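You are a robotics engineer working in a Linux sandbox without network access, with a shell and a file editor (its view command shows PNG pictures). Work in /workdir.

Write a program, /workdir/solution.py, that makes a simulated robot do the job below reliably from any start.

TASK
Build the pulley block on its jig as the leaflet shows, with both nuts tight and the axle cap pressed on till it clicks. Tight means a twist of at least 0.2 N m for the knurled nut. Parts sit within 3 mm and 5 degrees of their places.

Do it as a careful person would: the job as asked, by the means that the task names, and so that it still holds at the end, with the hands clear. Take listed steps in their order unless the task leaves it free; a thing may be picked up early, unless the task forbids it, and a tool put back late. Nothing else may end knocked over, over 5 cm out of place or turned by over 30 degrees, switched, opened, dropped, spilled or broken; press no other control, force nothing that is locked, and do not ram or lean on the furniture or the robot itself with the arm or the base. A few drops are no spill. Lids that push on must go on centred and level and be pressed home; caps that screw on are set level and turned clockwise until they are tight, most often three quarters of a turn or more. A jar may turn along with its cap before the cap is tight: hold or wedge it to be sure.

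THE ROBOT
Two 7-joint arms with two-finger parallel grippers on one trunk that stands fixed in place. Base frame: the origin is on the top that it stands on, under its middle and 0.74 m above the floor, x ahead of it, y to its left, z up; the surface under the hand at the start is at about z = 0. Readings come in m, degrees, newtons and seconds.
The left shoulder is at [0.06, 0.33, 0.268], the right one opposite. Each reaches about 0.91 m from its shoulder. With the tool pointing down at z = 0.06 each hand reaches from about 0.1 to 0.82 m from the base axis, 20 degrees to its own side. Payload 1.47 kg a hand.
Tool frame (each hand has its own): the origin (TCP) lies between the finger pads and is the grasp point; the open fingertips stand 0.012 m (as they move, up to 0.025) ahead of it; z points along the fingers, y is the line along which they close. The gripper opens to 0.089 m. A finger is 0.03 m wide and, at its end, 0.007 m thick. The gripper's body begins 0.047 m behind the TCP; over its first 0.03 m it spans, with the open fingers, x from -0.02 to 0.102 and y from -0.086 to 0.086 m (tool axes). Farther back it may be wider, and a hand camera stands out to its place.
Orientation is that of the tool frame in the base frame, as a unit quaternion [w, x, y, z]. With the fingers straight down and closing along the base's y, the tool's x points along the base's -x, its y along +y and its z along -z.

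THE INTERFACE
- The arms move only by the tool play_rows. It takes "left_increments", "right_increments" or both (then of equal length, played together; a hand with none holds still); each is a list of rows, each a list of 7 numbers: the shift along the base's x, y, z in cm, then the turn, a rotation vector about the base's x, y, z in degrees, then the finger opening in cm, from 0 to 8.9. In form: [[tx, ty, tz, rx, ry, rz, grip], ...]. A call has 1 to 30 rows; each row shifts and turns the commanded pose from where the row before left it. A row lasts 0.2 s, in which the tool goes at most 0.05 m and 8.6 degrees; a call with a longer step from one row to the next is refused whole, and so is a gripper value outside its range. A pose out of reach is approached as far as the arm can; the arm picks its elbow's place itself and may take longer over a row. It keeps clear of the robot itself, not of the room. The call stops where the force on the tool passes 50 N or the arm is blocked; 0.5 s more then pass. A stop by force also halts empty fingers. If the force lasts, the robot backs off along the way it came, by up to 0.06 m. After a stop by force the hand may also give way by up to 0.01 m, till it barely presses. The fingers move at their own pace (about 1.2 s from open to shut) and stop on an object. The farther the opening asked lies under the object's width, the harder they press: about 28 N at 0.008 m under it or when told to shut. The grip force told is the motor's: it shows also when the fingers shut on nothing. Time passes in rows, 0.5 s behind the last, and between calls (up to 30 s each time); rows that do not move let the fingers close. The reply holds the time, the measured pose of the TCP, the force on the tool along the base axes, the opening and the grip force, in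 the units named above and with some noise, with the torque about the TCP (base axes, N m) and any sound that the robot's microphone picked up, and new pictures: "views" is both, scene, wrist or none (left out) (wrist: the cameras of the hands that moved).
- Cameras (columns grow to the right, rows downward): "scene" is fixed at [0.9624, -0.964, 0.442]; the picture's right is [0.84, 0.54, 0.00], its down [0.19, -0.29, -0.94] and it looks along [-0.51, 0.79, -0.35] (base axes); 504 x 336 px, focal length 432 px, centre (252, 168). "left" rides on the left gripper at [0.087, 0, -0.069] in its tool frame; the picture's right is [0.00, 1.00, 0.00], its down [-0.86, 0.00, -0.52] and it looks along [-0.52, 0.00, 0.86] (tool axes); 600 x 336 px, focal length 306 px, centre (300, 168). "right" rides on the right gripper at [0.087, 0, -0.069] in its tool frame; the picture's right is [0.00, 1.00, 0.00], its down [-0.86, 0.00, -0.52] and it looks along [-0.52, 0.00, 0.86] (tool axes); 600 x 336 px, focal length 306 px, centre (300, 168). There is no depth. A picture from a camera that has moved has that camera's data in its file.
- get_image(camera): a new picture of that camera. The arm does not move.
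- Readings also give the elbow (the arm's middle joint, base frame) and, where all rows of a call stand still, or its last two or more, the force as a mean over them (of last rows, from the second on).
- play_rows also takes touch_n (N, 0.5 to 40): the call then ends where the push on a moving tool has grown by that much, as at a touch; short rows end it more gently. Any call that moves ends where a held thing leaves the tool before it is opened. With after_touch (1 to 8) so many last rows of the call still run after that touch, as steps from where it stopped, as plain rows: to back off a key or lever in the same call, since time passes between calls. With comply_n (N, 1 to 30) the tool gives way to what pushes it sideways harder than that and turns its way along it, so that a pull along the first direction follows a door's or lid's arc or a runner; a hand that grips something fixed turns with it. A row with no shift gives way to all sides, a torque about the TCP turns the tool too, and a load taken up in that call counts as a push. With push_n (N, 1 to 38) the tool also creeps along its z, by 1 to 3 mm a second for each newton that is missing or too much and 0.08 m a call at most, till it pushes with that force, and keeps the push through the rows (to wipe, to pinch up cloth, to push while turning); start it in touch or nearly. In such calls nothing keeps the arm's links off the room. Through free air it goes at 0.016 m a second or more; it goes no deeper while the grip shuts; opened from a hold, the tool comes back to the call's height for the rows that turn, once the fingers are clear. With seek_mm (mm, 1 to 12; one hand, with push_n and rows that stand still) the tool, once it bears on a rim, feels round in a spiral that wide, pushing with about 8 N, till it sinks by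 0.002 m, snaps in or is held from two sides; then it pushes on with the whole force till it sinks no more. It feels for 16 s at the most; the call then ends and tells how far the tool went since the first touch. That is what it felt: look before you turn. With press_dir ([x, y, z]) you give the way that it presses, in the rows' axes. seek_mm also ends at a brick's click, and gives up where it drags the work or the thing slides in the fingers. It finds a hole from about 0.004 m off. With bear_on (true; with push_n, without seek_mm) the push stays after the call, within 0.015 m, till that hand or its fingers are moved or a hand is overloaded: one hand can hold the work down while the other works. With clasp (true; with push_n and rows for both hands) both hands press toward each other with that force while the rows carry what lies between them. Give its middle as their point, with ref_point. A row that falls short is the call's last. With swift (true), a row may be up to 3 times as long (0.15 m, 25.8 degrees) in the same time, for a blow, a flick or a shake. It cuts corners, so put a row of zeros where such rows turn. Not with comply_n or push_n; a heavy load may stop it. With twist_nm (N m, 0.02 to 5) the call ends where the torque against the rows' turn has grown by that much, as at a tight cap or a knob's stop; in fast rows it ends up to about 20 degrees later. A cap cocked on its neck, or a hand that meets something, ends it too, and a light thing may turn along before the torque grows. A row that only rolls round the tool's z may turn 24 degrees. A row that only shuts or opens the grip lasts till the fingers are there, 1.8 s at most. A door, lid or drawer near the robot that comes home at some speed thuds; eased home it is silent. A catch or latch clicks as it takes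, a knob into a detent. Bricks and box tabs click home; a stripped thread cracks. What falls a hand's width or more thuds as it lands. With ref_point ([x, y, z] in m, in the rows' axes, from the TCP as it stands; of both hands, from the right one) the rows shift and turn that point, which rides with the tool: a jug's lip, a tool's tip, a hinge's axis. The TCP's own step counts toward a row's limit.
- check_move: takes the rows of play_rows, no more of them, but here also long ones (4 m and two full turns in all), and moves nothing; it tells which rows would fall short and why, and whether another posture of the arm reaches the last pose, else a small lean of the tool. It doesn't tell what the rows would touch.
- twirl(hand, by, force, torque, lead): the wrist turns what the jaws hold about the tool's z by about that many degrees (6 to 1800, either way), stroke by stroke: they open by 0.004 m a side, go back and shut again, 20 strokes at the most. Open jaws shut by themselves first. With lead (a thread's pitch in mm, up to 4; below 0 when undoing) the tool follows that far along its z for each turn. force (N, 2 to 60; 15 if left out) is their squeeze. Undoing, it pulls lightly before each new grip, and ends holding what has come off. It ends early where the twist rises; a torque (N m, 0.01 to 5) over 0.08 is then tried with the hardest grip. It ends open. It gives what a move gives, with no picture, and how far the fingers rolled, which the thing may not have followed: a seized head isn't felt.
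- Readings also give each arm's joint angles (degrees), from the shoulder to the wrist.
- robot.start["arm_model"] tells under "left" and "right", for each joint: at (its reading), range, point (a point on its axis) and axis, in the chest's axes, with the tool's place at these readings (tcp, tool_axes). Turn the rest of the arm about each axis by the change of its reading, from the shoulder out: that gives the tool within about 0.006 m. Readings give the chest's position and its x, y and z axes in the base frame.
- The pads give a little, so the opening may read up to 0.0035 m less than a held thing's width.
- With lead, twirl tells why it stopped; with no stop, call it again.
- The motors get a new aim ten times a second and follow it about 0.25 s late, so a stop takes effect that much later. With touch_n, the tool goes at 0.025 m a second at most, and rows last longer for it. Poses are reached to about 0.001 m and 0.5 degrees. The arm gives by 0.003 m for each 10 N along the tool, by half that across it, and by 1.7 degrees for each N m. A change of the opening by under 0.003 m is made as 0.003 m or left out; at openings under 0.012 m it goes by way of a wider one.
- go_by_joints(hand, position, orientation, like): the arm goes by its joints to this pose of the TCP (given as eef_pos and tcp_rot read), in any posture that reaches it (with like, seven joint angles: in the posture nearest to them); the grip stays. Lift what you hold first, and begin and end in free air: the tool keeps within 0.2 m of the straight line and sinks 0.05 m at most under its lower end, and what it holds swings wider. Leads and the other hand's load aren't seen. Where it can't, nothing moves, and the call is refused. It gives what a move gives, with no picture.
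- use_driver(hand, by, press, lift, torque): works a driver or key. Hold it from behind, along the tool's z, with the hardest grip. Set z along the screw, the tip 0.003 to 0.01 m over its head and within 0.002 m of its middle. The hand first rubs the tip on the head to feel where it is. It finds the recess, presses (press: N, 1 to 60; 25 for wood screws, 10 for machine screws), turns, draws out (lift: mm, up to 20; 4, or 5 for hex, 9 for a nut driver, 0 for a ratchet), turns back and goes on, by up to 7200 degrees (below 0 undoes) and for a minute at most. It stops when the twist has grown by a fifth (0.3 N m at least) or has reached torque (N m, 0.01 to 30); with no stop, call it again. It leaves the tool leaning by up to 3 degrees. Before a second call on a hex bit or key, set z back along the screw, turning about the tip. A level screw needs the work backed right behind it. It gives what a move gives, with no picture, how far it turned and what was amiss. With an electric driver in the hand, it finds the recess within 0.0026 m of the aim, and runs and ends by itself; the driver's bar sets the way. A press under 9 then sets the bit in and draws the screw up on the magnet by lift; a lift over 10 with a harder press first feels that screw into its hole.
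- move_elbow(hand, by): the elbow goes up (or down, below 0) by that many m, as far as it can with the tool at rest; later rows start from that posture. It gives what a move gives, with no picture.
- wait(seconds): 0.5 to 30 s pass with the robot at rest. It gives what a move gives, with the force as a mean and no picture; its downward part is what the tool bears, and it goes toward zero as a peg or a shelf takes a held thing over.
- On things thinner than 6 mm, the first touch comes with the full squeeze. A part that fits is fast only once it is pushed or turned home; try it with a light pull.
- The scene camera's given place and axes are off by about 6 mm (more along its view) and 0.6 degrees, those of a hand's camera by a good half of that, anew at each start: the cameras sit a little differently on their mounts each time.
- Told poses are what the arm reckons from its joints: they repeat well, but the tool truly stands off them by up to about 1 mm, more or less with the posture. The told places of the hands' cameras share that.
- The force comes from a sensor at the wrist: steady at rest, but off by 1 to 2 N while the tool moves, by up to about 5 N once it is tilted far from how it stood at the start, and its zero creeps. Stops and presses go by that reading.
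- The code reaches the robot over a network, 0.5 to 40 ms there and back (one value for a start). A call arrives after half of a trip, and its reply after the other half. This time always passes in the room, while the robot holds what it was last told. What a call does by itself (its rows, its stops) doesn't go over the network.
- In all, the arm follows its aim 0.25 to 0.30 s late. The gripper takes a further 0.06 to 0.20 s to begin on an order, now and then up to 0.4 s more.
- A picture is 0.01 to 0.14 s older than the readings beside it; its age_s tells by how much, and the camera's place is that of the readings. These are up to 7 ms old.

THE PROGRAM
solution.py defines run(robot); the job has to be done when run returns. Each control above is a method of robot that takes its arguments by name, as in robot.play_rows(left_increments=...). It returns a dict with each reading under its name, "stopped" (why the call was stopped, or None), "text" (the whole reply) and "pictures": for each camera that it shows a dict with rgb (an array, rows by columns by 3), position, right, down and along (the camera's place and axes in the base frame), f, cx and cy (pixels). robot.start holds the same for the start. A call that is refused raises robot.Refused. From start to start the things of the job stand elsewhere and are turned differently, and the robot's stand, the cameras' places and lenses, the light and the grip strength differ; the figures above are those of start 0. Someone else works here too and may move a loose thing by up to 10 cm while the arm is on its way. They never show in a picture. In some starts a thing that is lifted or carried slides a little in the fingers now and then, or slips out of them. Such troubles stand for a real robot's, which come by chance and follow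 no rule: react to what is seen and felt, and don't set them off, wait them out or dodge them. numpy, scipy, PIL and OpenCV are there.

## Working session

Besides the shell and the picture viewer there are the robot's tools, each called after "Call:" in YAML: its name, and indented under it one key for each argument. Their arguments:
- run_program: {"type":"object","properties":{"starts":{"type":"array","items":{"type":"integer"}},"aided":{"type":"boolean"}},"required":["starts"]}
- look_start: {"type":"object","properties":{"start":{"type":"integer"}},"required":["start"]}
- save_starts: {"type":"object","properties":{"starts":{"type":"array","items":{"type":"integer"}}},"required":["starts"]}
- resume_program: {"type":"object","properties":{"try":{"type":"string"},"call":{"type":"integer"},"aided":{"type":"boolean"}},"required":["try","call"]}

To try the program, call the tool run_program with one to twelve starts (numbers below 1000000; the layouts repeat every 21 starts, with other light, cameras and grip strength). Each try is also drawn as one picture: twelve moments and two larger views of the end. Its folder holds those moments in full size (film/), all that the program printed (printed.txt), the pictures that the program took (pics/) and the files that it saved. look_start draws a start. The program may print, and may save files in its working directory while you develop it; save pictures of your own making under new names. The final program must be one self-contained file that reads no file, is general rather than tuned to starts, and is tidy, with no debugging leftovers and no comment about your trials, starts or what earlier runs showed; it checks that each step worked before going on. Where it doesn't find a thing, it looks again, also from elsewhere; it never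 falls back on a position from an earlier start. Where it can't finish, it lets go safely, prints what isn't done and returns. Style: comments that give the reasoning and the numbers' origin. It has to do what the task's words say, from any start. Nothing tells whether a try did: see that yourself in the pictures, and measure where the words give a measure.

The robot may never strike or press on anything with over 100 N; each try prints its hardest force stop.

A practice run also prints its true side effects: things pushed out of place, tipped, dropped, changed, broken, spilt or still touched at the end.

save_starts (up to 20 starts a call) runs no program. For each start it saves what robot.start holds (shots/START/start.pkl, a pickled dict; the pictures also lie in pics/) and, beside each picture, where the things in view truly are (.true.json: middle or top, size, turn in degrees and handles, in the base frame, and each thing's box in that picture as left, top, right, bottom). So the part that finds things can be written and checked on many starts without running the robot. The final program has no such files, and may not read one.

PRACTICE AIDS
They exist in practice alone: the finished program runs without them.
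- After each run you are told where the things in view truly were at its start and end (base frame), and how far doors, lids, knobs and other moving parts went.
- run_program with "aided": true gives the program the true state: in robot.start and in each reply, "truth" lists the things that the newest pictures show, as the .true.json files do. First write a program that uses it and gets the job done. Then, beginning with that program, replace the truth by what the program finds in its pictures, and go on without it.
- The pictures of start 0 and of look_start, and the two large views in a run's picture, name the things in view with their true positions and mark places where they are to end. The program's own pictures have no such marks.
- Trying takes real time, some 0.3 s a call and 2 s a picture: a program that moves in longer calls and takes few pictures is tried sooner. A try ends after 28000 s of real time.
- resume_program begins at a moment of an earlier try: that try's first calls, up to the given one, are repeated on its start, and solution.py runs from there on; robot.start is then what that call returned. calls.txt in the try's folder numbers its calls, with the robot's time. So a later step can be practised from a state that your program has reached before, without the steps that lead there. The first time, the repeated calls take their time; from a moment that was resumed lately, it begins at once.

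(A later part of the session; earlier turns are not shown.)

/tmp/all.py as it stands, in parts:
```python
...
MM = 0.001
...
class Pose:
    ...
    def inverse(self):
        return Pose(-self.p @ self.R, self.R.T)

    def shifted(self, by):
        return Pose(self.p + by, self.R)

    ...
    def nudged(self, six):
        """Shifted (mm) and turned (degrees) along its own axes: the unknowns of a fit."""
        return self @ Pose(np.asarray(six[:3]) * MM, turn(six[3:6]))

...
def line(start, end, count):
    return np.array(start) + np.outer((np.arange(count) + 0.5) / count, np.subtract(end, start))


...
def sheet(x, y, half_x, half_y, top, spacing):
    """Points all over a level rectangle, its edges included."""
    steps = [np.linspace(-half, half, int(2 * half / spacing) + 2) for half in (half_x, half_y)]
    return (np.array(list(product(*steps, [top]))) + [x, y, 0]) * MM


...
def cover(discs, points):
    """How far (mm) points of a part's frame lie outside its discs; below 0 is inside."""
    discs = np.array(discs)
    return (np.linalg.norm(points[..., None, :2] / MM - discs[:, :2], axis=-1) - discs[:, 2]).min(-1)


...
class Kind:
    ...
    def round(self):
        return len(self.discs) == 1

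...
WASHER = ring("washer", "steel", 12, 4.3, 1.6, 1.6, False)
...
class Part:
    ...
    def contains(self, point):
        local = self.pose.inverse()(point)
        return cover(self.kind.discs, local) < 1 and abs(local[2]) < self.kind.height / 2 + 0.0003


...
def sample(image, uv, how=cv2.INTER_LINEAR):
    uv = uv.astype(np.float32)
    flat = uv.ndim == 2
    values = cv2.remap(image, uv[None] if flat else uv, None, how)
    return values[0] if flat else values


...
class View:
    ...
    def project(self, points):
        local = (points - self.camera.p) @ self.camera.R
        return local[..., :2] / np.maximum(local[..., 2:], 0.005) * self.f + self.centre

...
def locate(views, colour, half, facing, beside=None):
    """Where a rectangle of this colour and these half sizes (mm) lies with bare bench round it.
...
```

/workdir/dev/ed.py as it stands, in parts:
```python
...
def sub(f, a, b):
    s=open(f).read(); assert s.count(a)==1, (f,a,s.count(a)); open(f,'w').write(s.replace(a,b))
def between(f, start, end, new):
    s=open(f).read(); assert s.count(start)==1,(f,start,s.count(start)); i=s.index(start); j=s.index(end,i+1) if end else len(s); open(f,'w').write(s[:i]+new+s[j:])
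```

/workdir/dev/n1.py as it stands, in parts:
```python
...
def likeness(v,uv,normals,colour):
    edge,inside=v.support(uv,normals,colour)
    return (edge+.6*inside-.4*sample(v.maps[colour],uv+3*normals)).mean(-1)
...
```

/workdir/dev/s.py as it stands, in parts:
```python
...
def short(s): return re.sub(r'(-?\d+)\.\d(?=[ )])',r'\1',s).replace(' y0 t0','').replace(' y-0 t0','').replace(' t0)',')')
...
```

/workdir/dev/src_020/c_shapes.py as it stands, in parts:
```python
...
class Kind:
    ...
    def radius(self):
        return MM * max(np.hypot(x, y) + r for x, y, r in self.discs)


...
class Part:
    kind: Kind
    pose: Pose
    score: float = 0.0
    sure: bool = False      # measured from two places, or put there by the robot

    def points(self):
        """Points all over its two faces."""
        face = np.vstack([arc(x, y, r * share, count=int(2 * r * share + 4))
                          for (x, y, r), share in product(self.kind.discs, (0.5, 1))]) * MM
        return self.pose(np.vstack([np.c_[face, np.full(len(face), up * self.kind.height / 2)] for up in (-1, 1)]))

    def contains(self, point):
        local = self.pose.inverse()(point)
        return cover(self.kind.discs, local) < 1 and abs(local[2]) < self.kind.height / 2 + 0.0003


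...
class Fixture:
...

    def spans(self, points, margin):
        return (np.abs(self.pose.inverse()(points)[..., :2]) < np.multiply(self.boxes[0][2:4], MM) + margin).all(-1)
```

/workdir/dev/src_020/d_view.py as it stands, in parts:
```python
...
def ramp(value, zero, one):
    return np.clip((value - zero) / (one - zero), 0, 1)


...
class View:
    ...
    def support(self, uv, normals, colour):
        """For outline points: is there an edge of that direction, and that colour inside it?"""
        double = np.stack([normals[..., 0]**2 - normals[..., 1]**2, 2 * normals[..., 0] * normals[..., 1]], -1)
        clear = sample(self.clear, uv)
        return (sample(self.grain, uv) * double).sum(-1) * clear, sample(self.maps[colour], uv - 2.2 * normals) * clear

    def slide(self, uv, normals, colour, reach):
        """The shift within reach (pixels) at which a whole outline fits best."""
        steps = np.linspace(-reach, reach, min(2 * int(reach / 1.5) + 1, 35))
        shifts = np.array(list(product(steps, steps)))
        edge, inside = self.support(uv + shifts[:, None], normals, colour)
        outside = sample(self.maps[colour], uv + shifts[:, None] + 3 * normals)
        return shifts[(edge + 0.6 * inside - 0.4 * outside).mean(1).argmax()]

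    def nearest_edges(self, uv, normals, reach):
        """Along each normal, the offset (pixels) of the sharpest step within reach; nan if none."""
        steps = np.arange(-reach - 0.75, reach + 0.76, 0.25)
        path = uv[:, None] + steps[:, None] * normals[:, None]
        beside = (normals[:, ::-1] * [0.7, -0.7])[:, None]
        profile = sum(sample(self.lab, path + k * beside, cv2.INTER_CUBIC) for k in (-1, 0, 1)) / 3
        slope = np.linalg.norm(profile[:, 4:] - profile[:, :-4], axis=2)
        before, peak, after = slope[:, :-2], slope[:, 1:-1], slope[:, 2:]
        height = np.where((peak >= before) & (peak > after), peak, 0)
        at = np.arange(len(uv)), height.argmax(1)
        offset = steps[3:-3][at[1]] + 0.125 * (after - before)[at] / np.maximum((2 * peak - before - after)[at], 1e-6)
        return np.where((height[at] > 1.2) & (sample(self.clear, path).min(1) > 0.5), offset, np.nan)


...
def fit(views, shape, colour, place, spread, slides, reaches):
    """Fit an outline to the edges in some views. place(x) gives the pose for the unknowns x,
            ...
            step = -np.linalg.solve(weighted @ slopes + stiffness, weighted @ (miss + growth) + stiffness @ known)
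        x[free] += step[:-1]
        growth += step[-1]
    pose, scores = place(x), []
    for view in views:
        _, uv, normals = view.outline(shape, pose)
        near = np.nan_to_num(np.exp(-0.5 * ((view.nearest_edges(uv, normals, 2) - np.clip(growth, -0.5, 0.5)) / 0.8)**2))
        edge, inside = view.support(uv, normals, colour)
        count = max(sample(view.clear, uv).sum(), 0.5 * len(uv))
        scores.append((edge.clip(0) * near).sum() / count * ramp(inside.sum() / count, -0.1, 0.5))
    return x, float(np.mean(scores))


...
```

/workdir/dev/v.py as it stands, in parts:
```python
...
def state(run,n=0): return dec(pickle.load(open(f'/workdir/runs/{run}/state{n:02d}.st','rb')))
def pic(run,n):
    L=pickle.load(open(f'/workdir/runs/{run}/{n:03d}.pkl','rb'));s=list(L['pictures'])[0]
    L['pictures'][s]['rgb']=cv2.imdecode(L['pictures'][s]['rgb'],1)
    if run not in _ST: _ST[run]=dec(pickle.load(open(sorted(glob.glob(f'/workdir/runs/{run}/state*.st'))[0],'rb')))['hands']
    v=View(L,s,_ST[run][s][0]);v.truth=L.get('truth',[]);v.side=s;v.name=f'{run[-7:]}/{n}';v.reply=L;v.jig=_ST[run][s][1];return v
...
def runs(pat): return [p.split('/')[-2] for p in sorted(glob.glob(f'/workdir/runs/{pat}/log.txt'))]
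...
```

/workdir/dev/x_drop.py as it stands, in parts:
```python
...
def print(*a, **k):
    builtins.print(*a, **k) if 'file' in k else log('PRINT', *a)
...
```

```bash
cd /workdir/dev; cat > a_.py <<'E'
from s import *
LEAFLET_HALF, LEAFLET_PROFILE = (97, 210), ([-97, -51, 97], [0, 265, 4])
def on_leaflet(xy):
    return np.c_[xy[:, :2], np.interp(xy[:, 0], *LEAFLET_PROFILE)] * MM
def locate_leaflet(views):
    rough, shifts = locate(views, "white", LEAFLET_HALF, 0), sheet(0, 0, 40, 50, 0, 3)
    def border(margin):
        x, y = np.add(LEAFLET_HALF, margin)
        return on_leaflet(np.vstack([line((0, -y), (x, -y), 14), line((x, -y), (x, y), 28), line((x, y), (0, y), 14)]))
    def best_place(yaw):
        pose, contrast = rough.nudged([0, 0, 0, 0, 0, yaw]), 0
        for view in views:
            inner, outer = (view.project(pose(border(margin)) + shifts[:, None]) for margin in (-2.5, 3.5))
            greener = sample(view.lab, inner)[..., 1] - sample(view.lab, outer)[..., 1]
            contrast += (greener.clip(-12, 12) * sample(view.maps["bench"] * view.clear, outer) * sample(view.clear, inner)).sum(1)
        return contrast.max(), pose.shifted(shifts[contrast.argmax()])
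    return max(map(best_place, np.arange(-10, 10.1, 0.7)), key=lambda scored: scored[0])
for run in runs('021*')+runs('020*'):
    B=state(run)['bench'];V=[pic(run,n) for n in range(8)];t=time.time()
    s,P=locate_leaflet(V);print(run[2:3],run[9:],short(fp(P)),round(s),round(time.time()-t,1),end='; ')
E
python a_.py
```

```text
1 105 (194 -26 0 y3) 1138 3.7; 1 38 (187 44 0 y-1) 873 3.3; 1 39 (176 52 0) 629 3.7; 1 43 (180 8 0 y6) 580 3.1; 1 44 (200 20 0 y-3) 955 3.0; 1 47 (183 -12 0 y3) 1103 3.1; 1 49 (197 -22 0 y1) 1117 3.0; 1 53 (194 10 0 y-1) 1014 3.0; 1 54 (180 10 0 y1) 747 3.0; 1 56 (188 44 0 y-4) 983 2.9; 1 61 (202 -32 0 y1) 988 3.0; 1 62 (195 23 0 y-1) 669 2.9; 0 10 (184 16 0) 698 3.0; 0 12 (180 8 0 y1) 667 2.8; 0 13 (184 -39 0 y6) 1073 2.8; 0 15 (184 32 0 y-2) 919 3.2; 0 16 (188 -14 0 y4) 1028 3.0; 0 20 (196 21 0 y-1) 515 2.8; 0 3 (194 -18 0 y2) 1031 2.8; 0 4 (188 -2 0) 1093 2.8; 0 5 (186 -12 0 y3) 1036 2.7; 0 6 (194 -34 0 y3) 1051 2.6; 0 8 (193 -49 0 y4) 765 2.7; 0 9 (177 11 0 y2) 464 2.5; 
```

```bash
cd /workdir/dev; cat ed.py; cat > e_.py <<'E'
from ed import *
# ---- shapes
sub(C,'''    sure: bool = False      # measured from two places, or put there by the robot
''','''    measured: bool = False      # from two places, or put there by the robot

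    @property
    def clear(self):
        """Chance edges score up to 0.35 for a small outline, and less for a large one."""
        return self.score > (0.36 if self.kind.radius < 0.02 else 0.26)
''')
sub(C,'''    def contains(self, point):
        local = self.pose.inverse()(point)
        return cover(self.kind.discs, local) < 1 and abs(local[2]) < self.kind.height / 2 + 0.0003
''','''    def explains(self, other):
        """Is the other only a reading of this part, or of one of its bosses and holes?"""
        local = self.pose.inverse()(other.pose.p)
        if other.kind is self.kind is WASHER:
            return np.linalg.norm(local) < 0.008
        return (other.kind.radius <= self.kind.radius and cover(self.kind.discs, local) < 1
                and abs(local[2]) < self.kind.height / 2 + 0.0003)
''')
sub(C,'''        return MM * max(np.hypot(x, y) + r for x, y, r in self.discs)''','''        return MM * float(max(np.hypot(x, y) + r for x, y, r in self.discs))''')
sub(C,'''    def spans(self, points, margin):''','''    def swallows(self, points):
        """Is any of these points over 3 mm deep in the wood?"""
        local = self.pose.inverse()(points) / MM
        return any((np.abs(local - [x, y, 0]) < np.subtract(sizes, 3)).all(1).any() for x, y, *sizes in self.boxes)

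    def spans(self, points, margin):''')
# ---- view
between(D,'''    def slide(self, uv''','''    def nearest_edges''','''    def likeness(self, uv, normals, colour):
        """A quick measure of how well whole outlines fit."""
        edge, inside = self.support(uv, normals, colour)
        return (edge + 0.6 * inside - 0.4 * sample(self.maps[colour], uv + 3 * normals)).mean(-1)

    def slide(self, uv, normals, colour, reach):
        """The shift within reach (pixels) at which a whole outline fits best."""
        steps = np.linspace(-reach, reach, min(2 * int(reach / 1.5) + 1, 35))
        shifts = np.array(list(product(steps, steps)))
        return shifts[self.likeness(uv + shifts[:, None], normals, colour).argmax()]

''')
sub(D,'''        count = max(sample(view.clear, uv).sum(), 0.5 * len(uv))
        scores.append((edge.clip(0) * near).sum() / count * ramp(inside.sum() / count, -0.1, 0.5))
''','''        # A chance fit has stretches with no contrast at all; they count against it.
        contrast = np.linalg.norm(sample(view.lab, uv + 1.5 * normals) - sample(view.lab, uv - 1.5 * normals), axis=1)
        clear = sample(view.clear, uv)
        count = max(clear.sum(), 0.5 * len(uv))
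        fitting = max((edge.clip(0) * near - 0.5 * clear * ramp(contrast, 7, 3)).sum(), 0)
        scores.append(fitting / count * ramp(inside.sum() / count, -0.1, 0.5))
''')
E
python e_.py; grep -n "def slide" -A8 ../src/d_view.py | tail -4
```

```text
import os; os.chdir('/workdir/src')
A,B,C,D,E,F,G,H = sorted(f for f in os.listdir('.') if f.endswith('.py'))
def sub(f, a, b):
    s=open(f).read(); assert s.count(a)==1, (f,a,s.count(a)); open(f,'w').write(s.replace(a,b))
def between(f, start, end, new):
    s=open(f).read(); assert s.count(start)==1,(f,start,s.count(start)); i=s.index(start); j=s.index(end,i+1) if end else len(s); open(f,'w').write(s[:i]+new+s[j:])
128-
129-    def nearest_edges(self, uv, normals, reach):
130-        """Along each normal, the offset (pixels) of the sharpest step within reach; nan if none."""
131-        steps = np.arange(-reach - 0.75, reach + 0.76, 0.25)
```

```bash
cd /workdir; wc -l src/*.py; cat src/a_head.py src/b_arm.py src/c_shapes.py
```

```text
   95 src/a_head.py
  122 src/b_arm.py
  213 src/c_shapes.py
  217 src/d_view.py
  156 src/e_find.py
  141 src/f_bench.py
  209 src/g_plan.py
  513 src/h_job.py
 1666 total
"""Builds the three-sheave pulley block on its jig, in the order of the leaflet.

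Lengths are in m and angles in degrees unless a name or a factor MM says otherwise.
"""
from dataclasses import dataclass, field, replace
from itertools import product

import cv2
import numpy as np
from scipy.spatial import cKDTree
from scipy.spatial.transform import Rotation

MM = 0.001
X, Y, Z = np.eye(3)


class Trouble(Exception):
    """Something has not worked, and may be tried again."""


class Lost(Exception):
    """The job cannot be finished."""


def unit(v):
    return v / np.maximum(np.linalg.norm(v, axis=-1, keepdims=True), 1e-12)


def turn(vector):
    """Rotation matrix of a rotation vector."""
    return cv2.Rodrigues(np.radians(vector))[0]


def turn_between(start, end):
    """Rotation vector, in the base's axes, that takes one attitude to another."""
    return Rotation.from_matrix(end @ start.T).as_rotvec(degrees=True)


def turned(start, end):
    """The size of that turn."""
    return np.degrees(np.arccos(np.clip((np.trace(start.T @ end) - 1) / 2, -1, 1)))


def angle(a, b, about=None):
    """From a to b; it has a sign if an axis is given."""
    normal = np.cross(a, b)
    return np.degrees(np.arctan2(np.linalg.norm(normal) if about is None else normal @ about, a @ b))


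def swing(a, b):
    """The shortest turn from one direction to another."""
    return turn(unit(np.cross(a, b)) * angle(a, b))


def heading(v):
    return np.degrees(np.arctan2(v[1], v[0]))


def wrap(degrees):
    return (degrees + 180) % 360 - 180


def apart(a, b):
    """Distance as seen from above."""
    return np.hypot(a[0] - b[0], a[1] - b[1])


@dataclass(eq=False)
class Pose:
    """A frame: its origin p and its axes, the columns of R."""
    p: np.ndarray
    R: np.ndarray

    def __call__(self, points):
        return np.asarray(points) @ self.R.T + self.p

    def __matmul__(self, other):
        return Pose(self(other.p), self.R @ other.R)

    def inverse(self):
        return Pose(-self.p @ self.R, self.R.T)

    def shifted(self, by):
        return Pose(self.p + by, self.R)

    def at_height(self, z):
        return Pose(np.array([self.p[0], self.p[1], z]), self.R)

    def nudged(self, six):
        """Shifted (mm) and turned (degrees) along its own axes: the unknowns of a fit."""
        return self @ Pose(np.asarray(six[:3]) * MM, turn(six[3:6]))

    @property
    def tilt(self):
        return np.degrees(np.arccos(np.clip(self.R[2, 2], -1, 1)))


# ---------------------------------------------------------------- the arms

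SIDES = {"left": 1, "right": -1}
# From robot.start["arm_model"]: the two long links, the angle between each and its roll
# axis, and the TCP's offset from the wrist joint across and along the tool.
UPPER_ARM, UPPER_SKEW, FOREARM, FOREARM_SKEW = 0.2977, 10.16, 0.3513, 12.76
WRIST_ACROSS, WRIST_ALONG = 0.076, 0.247
# An elbow at x = -0.10 touches the wall behind the robot.
ELBOW_MIN_X = -0.045
WIDEST = 0.089


def attitude(yaw, pitch=0.0):
    """Fingers down, the camera's side (tool x) toward yaw; a pitch above 0 raises that side."""
    return turn(Z * yaw) @ np.diag([1.0, -1.0, -1.0]) @ turn(Y * pitch)


def tip_reach(opening):
    """How far the fingertips stand ahead of the TCP; felt against the bench at each opening."""
    return MM * np.interp(opening / MM, [0, 14, 24, 34, 52, 58, 70, 89],
                          [24.1, 25.0, 25.1, 24.6, 22.4, 21.3, 18.6, 12.3])


def shoulder(side):
    return np.array([0.06, 0.33 * SIDES[side], 0.268])


@dataclass(eq=False)
class Posture:
    joints: list
    wrist: np.ndarray


def posture(side, pose):
    """The posture for this pose with the elbow straight above the line from shoulder to
    wrist, where it is clear of the leaflet; None if that is near a limit or the wall."""
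    sign, along = SIDES[side], pose.R[:, 2]
    flange = pose.p - shoulder(side) - WRIST_ALONG * along
    across = unit(np.cross(along, np.cross(Z, flange)))
    for _ in range(1 if along[2] < -0.9999 else 6):
        wrist = flange - WRIST_ACROSS * across
        span = np.linalg.norm(wrist)
        if not 0.14 < span < 0.64:
            return None
        out = unit(wrist * [1, 1, 0])
        hinge = np.cross(Z, out)
        slope = angle(Z, wrist, hinge)
        upper = slope - np.degrees(np.arccos((UPPER_ARM**2 + span**2 - FOREARM**2) / (2 * UPPER_ARM * span)))
        lower = slope + np.degrees(np.arccos((FOREARM**2 + span**2 - UPPER_ARM**2) / (2 * FOREARM * span)))
        forearm = turn(hinge * (lower + FOREARM_SKEW)) @ Z
        wrist_hinge = unit(np.cross(forearm, along))
        across = np.cross(along, wrist_hinge)
    joints = [-sign * heading(out), upper - UPPER_SKEW, 0.0, lower + FOREARM_SKEW - upper + UPPER_SKEW,
              -sign * angle(hinge, wrist_hinge, forearm), angle(forearm, along, wrist_hinge),
              -sign * angle(across, pose.R[:, 0], along)]
    elbow_x = shoulder(side)[0] + UPPER_ARM * np.sin(np.radians(upper)) * out[0]
    fits = (elbow_x > ELBOW_MIN_X and abs(joints[0]) < 80 and joints[3] < 177 and joints[5] < 150
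            and abs(joints[4]) < min(110, 3 * (joints[5] - 12)) and abs(joints[6]) < 168)
    return Posture([float(j) for j in joints], wrist + shoulder(side)) if fits else None


def nearest_pose(side, pose, allowed=lambda pose: True):
    """The nearest pose on the line from the shoulder that the arm can take, or None."""
    out = unit((pose.p - shoulder(side)) * [1, 1, 0])
    tries = (pose.shifted(out * cm / 100) for cm in sorted(range(-14, 25), key=abs))
    return next((near for near in tries if posture(side, near) and allowed(near)), None)


class Arm:
    """One arm: its moves in absolute poses, and its latest readings."""

    def __init__(self, robot, side):
        self.robot, self.side = robot, side
        self.read(robot.start)
        self.aim, self.opening = self.pose, WIDEST

    def read(self, reply):
        w, x, y, z = reply[self.side + "_tcp_rot"]
        self.pose = Pose(np.array(reply[self.side + "_eef_pos"], float), Rotation.from_quat([x, y, z, w]).as_matrix())
        self.width = reply[self.side + "_grip_width"]
        self.force = np.array(reply[self.side + "_force"], float)
        self.reply, self.stopped = reply, reply.get("stopped")
        if self.stopped:
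            self.aim = self.pose

    def fly(self, pose):
        """A long move. It goes by the joints, since over long rows the elbow sinks sideways.
        A hand that changes its lean by 60 degrees dips by 33 mm, so it then goes by a higher pose."""
        if angle(self.aim.R[:, 2], pose.R[:, 2]) > 35:
            middle, lean = (self.aim.p + pose.p) / 2 + Z * 0.06, self.aim.R[:, 2] + pose.R[:, 2]
            ways = [nearest_pose(self.side, Pose(middle, swing(axes[:, 2], lean) @ axes)) for axes in (pose.R, self.aim.R)]
            if any(ways):
                self.go_by_joints(ways[0] or ways[1])
        self.go_by_joints(pose)

    def go_by_joints(self, pose):
        like = posture(self.side, pose)
        if like is None:
            raise Trouble("a pose is out of reach")
        x, y, z, w = Rotation.from_matrix(pose.R).as_quat().tolist()
        self.read(self.robot.go_by_joints(hand=self.side, position=pose.p.tolist(), orientation=[w, x, y, z],
                                          like=like.joints))
        if self.stopped:
            raise Trouble(self.stopped)
        self.aim = pose

    def move(self, pose=None, opening=None, step=0.03, hold=0, **options):
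        """A straight move of at most step a row, then hold still rows. True if nothing stopped it."""
        pose = pose or self.aim
        self.opening = self.opening if opening is None else float(np.clip(opening, 0, WIDEST))
        shift, spin = pose.p - self.aim.p, turn_between(self.aim.R, pose.R)
        count = int(np.ceil(max(np.linalg.norm(shift) / step, np.linalg.norm(spin) / 7, 0.5) - 1e-6))
        rows = [[*(shift * 100 / count).tolist(), *(spin / count).tolist(), self.opening * 100]] * count
        rows += [[0.0] * 6 + [self.opening * 100]] * hold
        self.aim = pose
        for first in range(0, len(rows), 30):
            self.read(self.robot.play_rows(**{self.side + "_increments": rows[first:first + 30]}, **options))
            if self.stopped:
                return False
        return True


# ---------------------------------------------------------------- the things
# Sizes were measured in the hand cameras' pictures and with the jaws. Outlines are given in mm.

def arc(x, y, radius, first=0, last=360, count=28):
    angles = np.radians(first + (last - first) * (np.arange(count) + 0.5) / count)
    return np.c_[x + radius * np.cos(angles), y + radius * np.sin(angles)]


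def line(start, end, count):
    return np.array(start) + np.outer((np.arange(count) + 0.5) / count, np.subtract(end, start))


def rim(curve, z, up, outer=True, crisp=False, hole=False):
    """The edge between a level face and its wall; the curve runs counter-clockwise. An outer
    edge shows where it bounds the thing, a crisp one wherever its face is in view.
    A row: point, tangent, the face's normal, the wall's normal, outer, crisp."""
    tangent = np.c_[unit(np.gradient(curve, axis=0, edge_order=2)), np.zeros(len(curve))]
    wall = np.cross(tangent, Z) * (-1 if hole else 1)
    each = np.ones((len(curve), 1))
    return np.c_[curve * MM, each * z * MM, tangent, each * Z * up, wall, each * [outer, crisp]]


def slab(curves, bottom, top, crisp=False):
    return [rim(curve, z, up, crisp=crisp) for curve in curves for z, up in ((bottom, -1), (top, 1))]


def bore(x, radius, half_height):
    return [rim(arc(x, 0, radius, count=14), up * half_height, up, False, True, True) for up in (-1, 1)]


def rod(path, radius, half_height=None):
    """A round or oval bar along a path. A row: point, tangent, half axes along x, y and z."""
    path = np.c_[path, np.zeros(len(path))][:, :3]
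    half = np.tile([radius, radius, half_height or radius], (len(path), 1))
    return np.c_[path * MM, unit(np.gradient(path, axis=0, edge_order=2)), half * MM]


def post(x, y, radius, bottom, top, count=7):
    return rod(line((x, y, bottom), (x, y, top), count), radius)


def board(x, y, half_x, half_y, top):
    corners = np.array([[1, 1], [-1, 1], [-1, -1], [1, -1], [1, 1]]) * [half_x, half_y] + [x, y]
    return slab([line(a, b, 12) for a, b in zip(corners, corners[1:])], 0, top)


def sheet(x, y, half_x, half_y, top, spacing):
    """Points all over a level rectangle, its edges included."""
    steps = [np.linspace(-half, half, int(2 * half / spacing) + 2) for half in (half_x, half_y)]
    return (np.array(list(product(*steps, [top]))) + [x, y, 0]) * MM


def column(foot, radius, top):
    """Points all round an upright cylinder, given in m."""
    return np.array([[x, y, z] for (x, y), z in product(arc(foot[0], foot[1], radius), np.linspace(0, top, 12))])


def cover(discs, points):
    """How far (mm) points of a part's frame lie outside its discs; below 0 is inside."""
    discs = np.array(discs)
    return (np.linalg.norm(points[..., None, :2] / MM - discs[:, :2], axis=-1) - discs[:, 2]).min(-1)


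class Shape:
    """The edges and round walls of a thing, from which its outline in any view follows."""

    def __init__(self, rims, rods=()):
        self.rims = np.vstack(rims)
        self.rods = np.vstack(rods) if rods else np.zeros((0, 9))

    def outline(self, eye):
        """Points, tangents and outward directions of what is seen from eye, in the own frame."""
        point, tangent, face, wall, outer, crisp = np.hsplit(self.rims, [3, 6, 9, 12, 13])
        sight = unit(eye - point)
        face_seen, wall_seen = (face * sight).sum(1), (wall * sight).sum(1)
        keep = outer[:, 0] * (face_seen * wall_seen < 0) + crisp[:, 0] * (face_seen > 0.3) > 0
        middle, along, half = np.hsplit(self.rods, [3, 6])
        normal = unit(np.cross(along, eye - middle))
        offset = half * unit(half * normal)
        sideways = np.tile(np.abs((along * unit(eye - middle)).sum(1)) < 0.93, 2)
        return (np.vstack([point[keep], np.vstack([middle + offset, middle - offset])[sideways]]),
                np.vstack([tangent[keep], np.vstack([along, along])[sideways]]),
                np.vstack([(wall + face * outer)[keep], np.vstack([normal, -normal])[sideways]]))


@dataclass(eq=False)
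class Kind:
    """A kind of part. Its frame lies at half its height, z along its bore, x along its length."""
    name: str
    colour: str
    height: float
    shape: Shape
    discs: list                 # (x, y, radius) in mm, which together cover it as seen from above
    hole: tuple = (0, 0, 0)     # where the bore is that goes on the pin
    two_faced: bool = True      # either face may be up

    @property
    def round(self):
        return len(self.discs) == 1

    @property
    def radius(self):
        return MM * float(max(np.hypot(x, y) + r for x, y, r in self.discs))


def ring(name, colour, radius, hole, height, rim_height, walled):
    half = rim_height / 2
    shape = Shape(slab([arc(0, 0, radius)], -half, half, crisp=height > 5) + bore(0, hole, height / 2),
                  [post(0, 0, radius, -half, half, 5)] if walled else [])
    return Kind(name, colour, height * MM, shape, [(0, 0, radius)])


PITCH = 0.048                       # from the axle to each stud
AXLE_TOP, STUD_TOP, CHEEK_TOP = 0.096, 0.104, 0.028


def plate_outline():
    """The hull of a circle of 29 mm in the middle and one of 14 mm at each end."""
    slant = np.degrees(np.arccos((29 - 14.1) / 47.6))
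    normal = np.array([np.cos(np.radians(slant)), np.sin(np.radians(slant))])
    flank = line([47.6, 0] + 14.1 * normal, 29 * normal, 10)
    half = [arc(47.6, 0, 14.1, -slant, slant, 10), flank, arc(0, 0, 29, slant, 180 - slant, 4), flank[::-1] * [-1, 1]]
    return half + [-curve for curve in half]


def plate(name, colour, height, two_faced):
    holes = [edge for x in (-48, 0, 48) for edge in bore(x, 4.4, height / 2)]
    discs = [(x, 0, 29 - abs(x) * 14.9 / 47.6) for x in np.linspace(-47.6, 47.6, 13)]
    return Kind(name, colour, height * MM, Shape(slab(plate_outline(), -height / 2, height / 2) + holes), discs,
                two_faced=two_faced)


def forging(name, colour, boss_x, paths, radius, half_height, two_faced):
    """A bent bar, 16 mm high, with a boss of 18 mm that goes on a stud."""
    free = (50, 310) if boss_x < 0 else (-130, 130)
    rims = slab([arc(boss_x, 0, 8.8, *free, 24)], -8, 8, crisp=True) + bore(boss_x, 4.4, 8)
    rods = [rod(path, radius, half_height) for path in paths] + [post(boss_x, 0, 8.8, -8, 8, 3)]
    discs = [(boss_x, 0, 9)] + [(x, y, radius) for x, y in np.vstack(paths)]
    return Kind(name, colour, 0.016, Shape(rims, rods), discs, (boss_x * MM, 0, 0), two_faced)


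BUSH = ring("bush", "bronze", 7.8, 4.3, 16, 15, True)
SPACER = ring("spacer", "steel", 6.8, 4.4, 16, 15.6, True)
SHEAVE = ring("sheave", "dark", 25.9, 8.8, 14.4, 13, False)
WASHER = ring("washer", "steel", 12, 4.3, 1.6, 1.6, False)
DIVIDER = plate("divider", "white", 3, True)
CHEEK = plate("outer cheek", "red", 4, False)
EYE = forging("rope eye", "dark", 17.5, [arc(-9.4, 0, 12.6, 40, 320, 20)], 4.5, 8.4, True)
HOOK = forging("hook", "yellow", -43, [line((-31, 0), (-16, 0), 4), line((-11.5, 2.4), (5.7, 16.2), 6),
                                       arc(18.9, 0, 20.9, 129, -125, 24)], 7.75, 7.75, False)
# The nut is a knurled disc on a short collar; the cap is closed and bevelled at its top.
NUT = Kind("nut", "yellow", 0.014, Shape(
    slab([arc(0, 0, 13.5)], -1.5, 6.5, crisp=True) + bore(0, 4.3, 6.5) + [rim(arc(0, 0, 8), -7, -1, False, True)],
    [post(0, 0, 13.5, -1.5, 6.5, 3)]), [(0, 0, 13.5)], two_faced=False)
CAP = Kind("cap", "dark", 0.015, Shape(
    slab([arc(0, 0, 8.6, count=16)], -7, 4) + [rim(arc(0, 0, 7), 7.5, 1, crisp=True)] + 2 * bore(0, 4.4, 7)[:1],
    [post(0, 0, 8.6, -7, 4, 4)]), [(0, 0, 8.9)], two_faced=False)
KINDS = (BUSH, SPACER, SHEAVE, WASHER, DIVIDER, CHEEK, EYE, HOOK, NUT, CAP)

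# The fixtures have their frames on the bench, x along their length. A box: x, y, half sizes, top.
JIG_BOXES = [(0, 0, 170, 45, 12), (0, 0, 150, 45, 24), (-110, -4, 36, 37, 47), (110, -4, 36, 37, 47)]
PLATE_RACK_BOXES = [(0, 0, 140, 50, 6), (0, -24, 140, 5, 18), (0, 24, 140, 5, 18)]
WASHER_RACK_BOXES = [(0, 0, 59, 20, 5), (-30, 0, 5, 20, 15), (30, 0, 5, 20, 15)]
PINS = [(-48, STUD_TOP / MM), (0, AXLE_TOP / MM), (48, STUD_TOP / MM)]
STUDDED_CHEEK = Shape(slab(plate_outline(), 24, 28) + [rim(arc(x, 0, 3, count=20), top, 1) for x, top in PINS],
                      [post(x, 0, 4, 34, top - 3, 14) for x, top in PINS])


@dataclass(eq=False)
class Part:
    kind: Kind
    pose: Pose
    score: float = 0.0
    measured: bool = False      # from two places, or put there by the robot

    @property
    def clear(self):
        """Chance edges score up to 0.35 for a small outline, and less for a large one."""
        return self.score > (0.36 if self.kind.radius < 0.02 else 0.26)

    def points(self):
        """Points all over its two faces."""
        face = np.vstack([arc(x, y, r * share, count=int(2 * r * share + 4))
                          for (x, y, r), share in product(self.kind.discs, (0.5, 1))]) * MM
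        return self.pose(np.vstack([np.c_[face, np.full(len(face), up * self.kind.height / 2)] for up in (-1, 1)]))

    def explains(self, other):
        """Is the other only a reading of this part, or of one of its bosses and holes?"""
        local = self.pose.inverse()(other.pose.p)
        if other.kind is self.kind is WASHER:
            return np.linalg.norm(local) < 0.008
        return (other.kind.radius <= self.kind.radius and cover(self.kind.discs, local) < 1
                and abs(local[2]) < self.kind.height / 2 + 0.0003)


@dataclass(eq=False)
class Fixture:
    """The jig or a rack. The first of its boxes is its board."""
    boxes: list
    pose: Pose

    def points(self):
        return self.pose(np.vstack([sheet(*box, 2.5) for box in self.boxes]))

    def swallows(self, points):
        """Is any of these points over 3 mm deep in the wood?"""
        local = self.pose.inverse()(points) / MM
        return any((np.abs(local - [x, y, 0]) < np.subtract(sizes, 3)).all(1).any() for x, y, *sizes in self.boxes)

    def spans(self, points, margin):
        return (np.abs(self.pose.inverse()(points)[..., :2]) < np.multiply(self.boxes[0][2:4], MM) + margin).all(-1)
```

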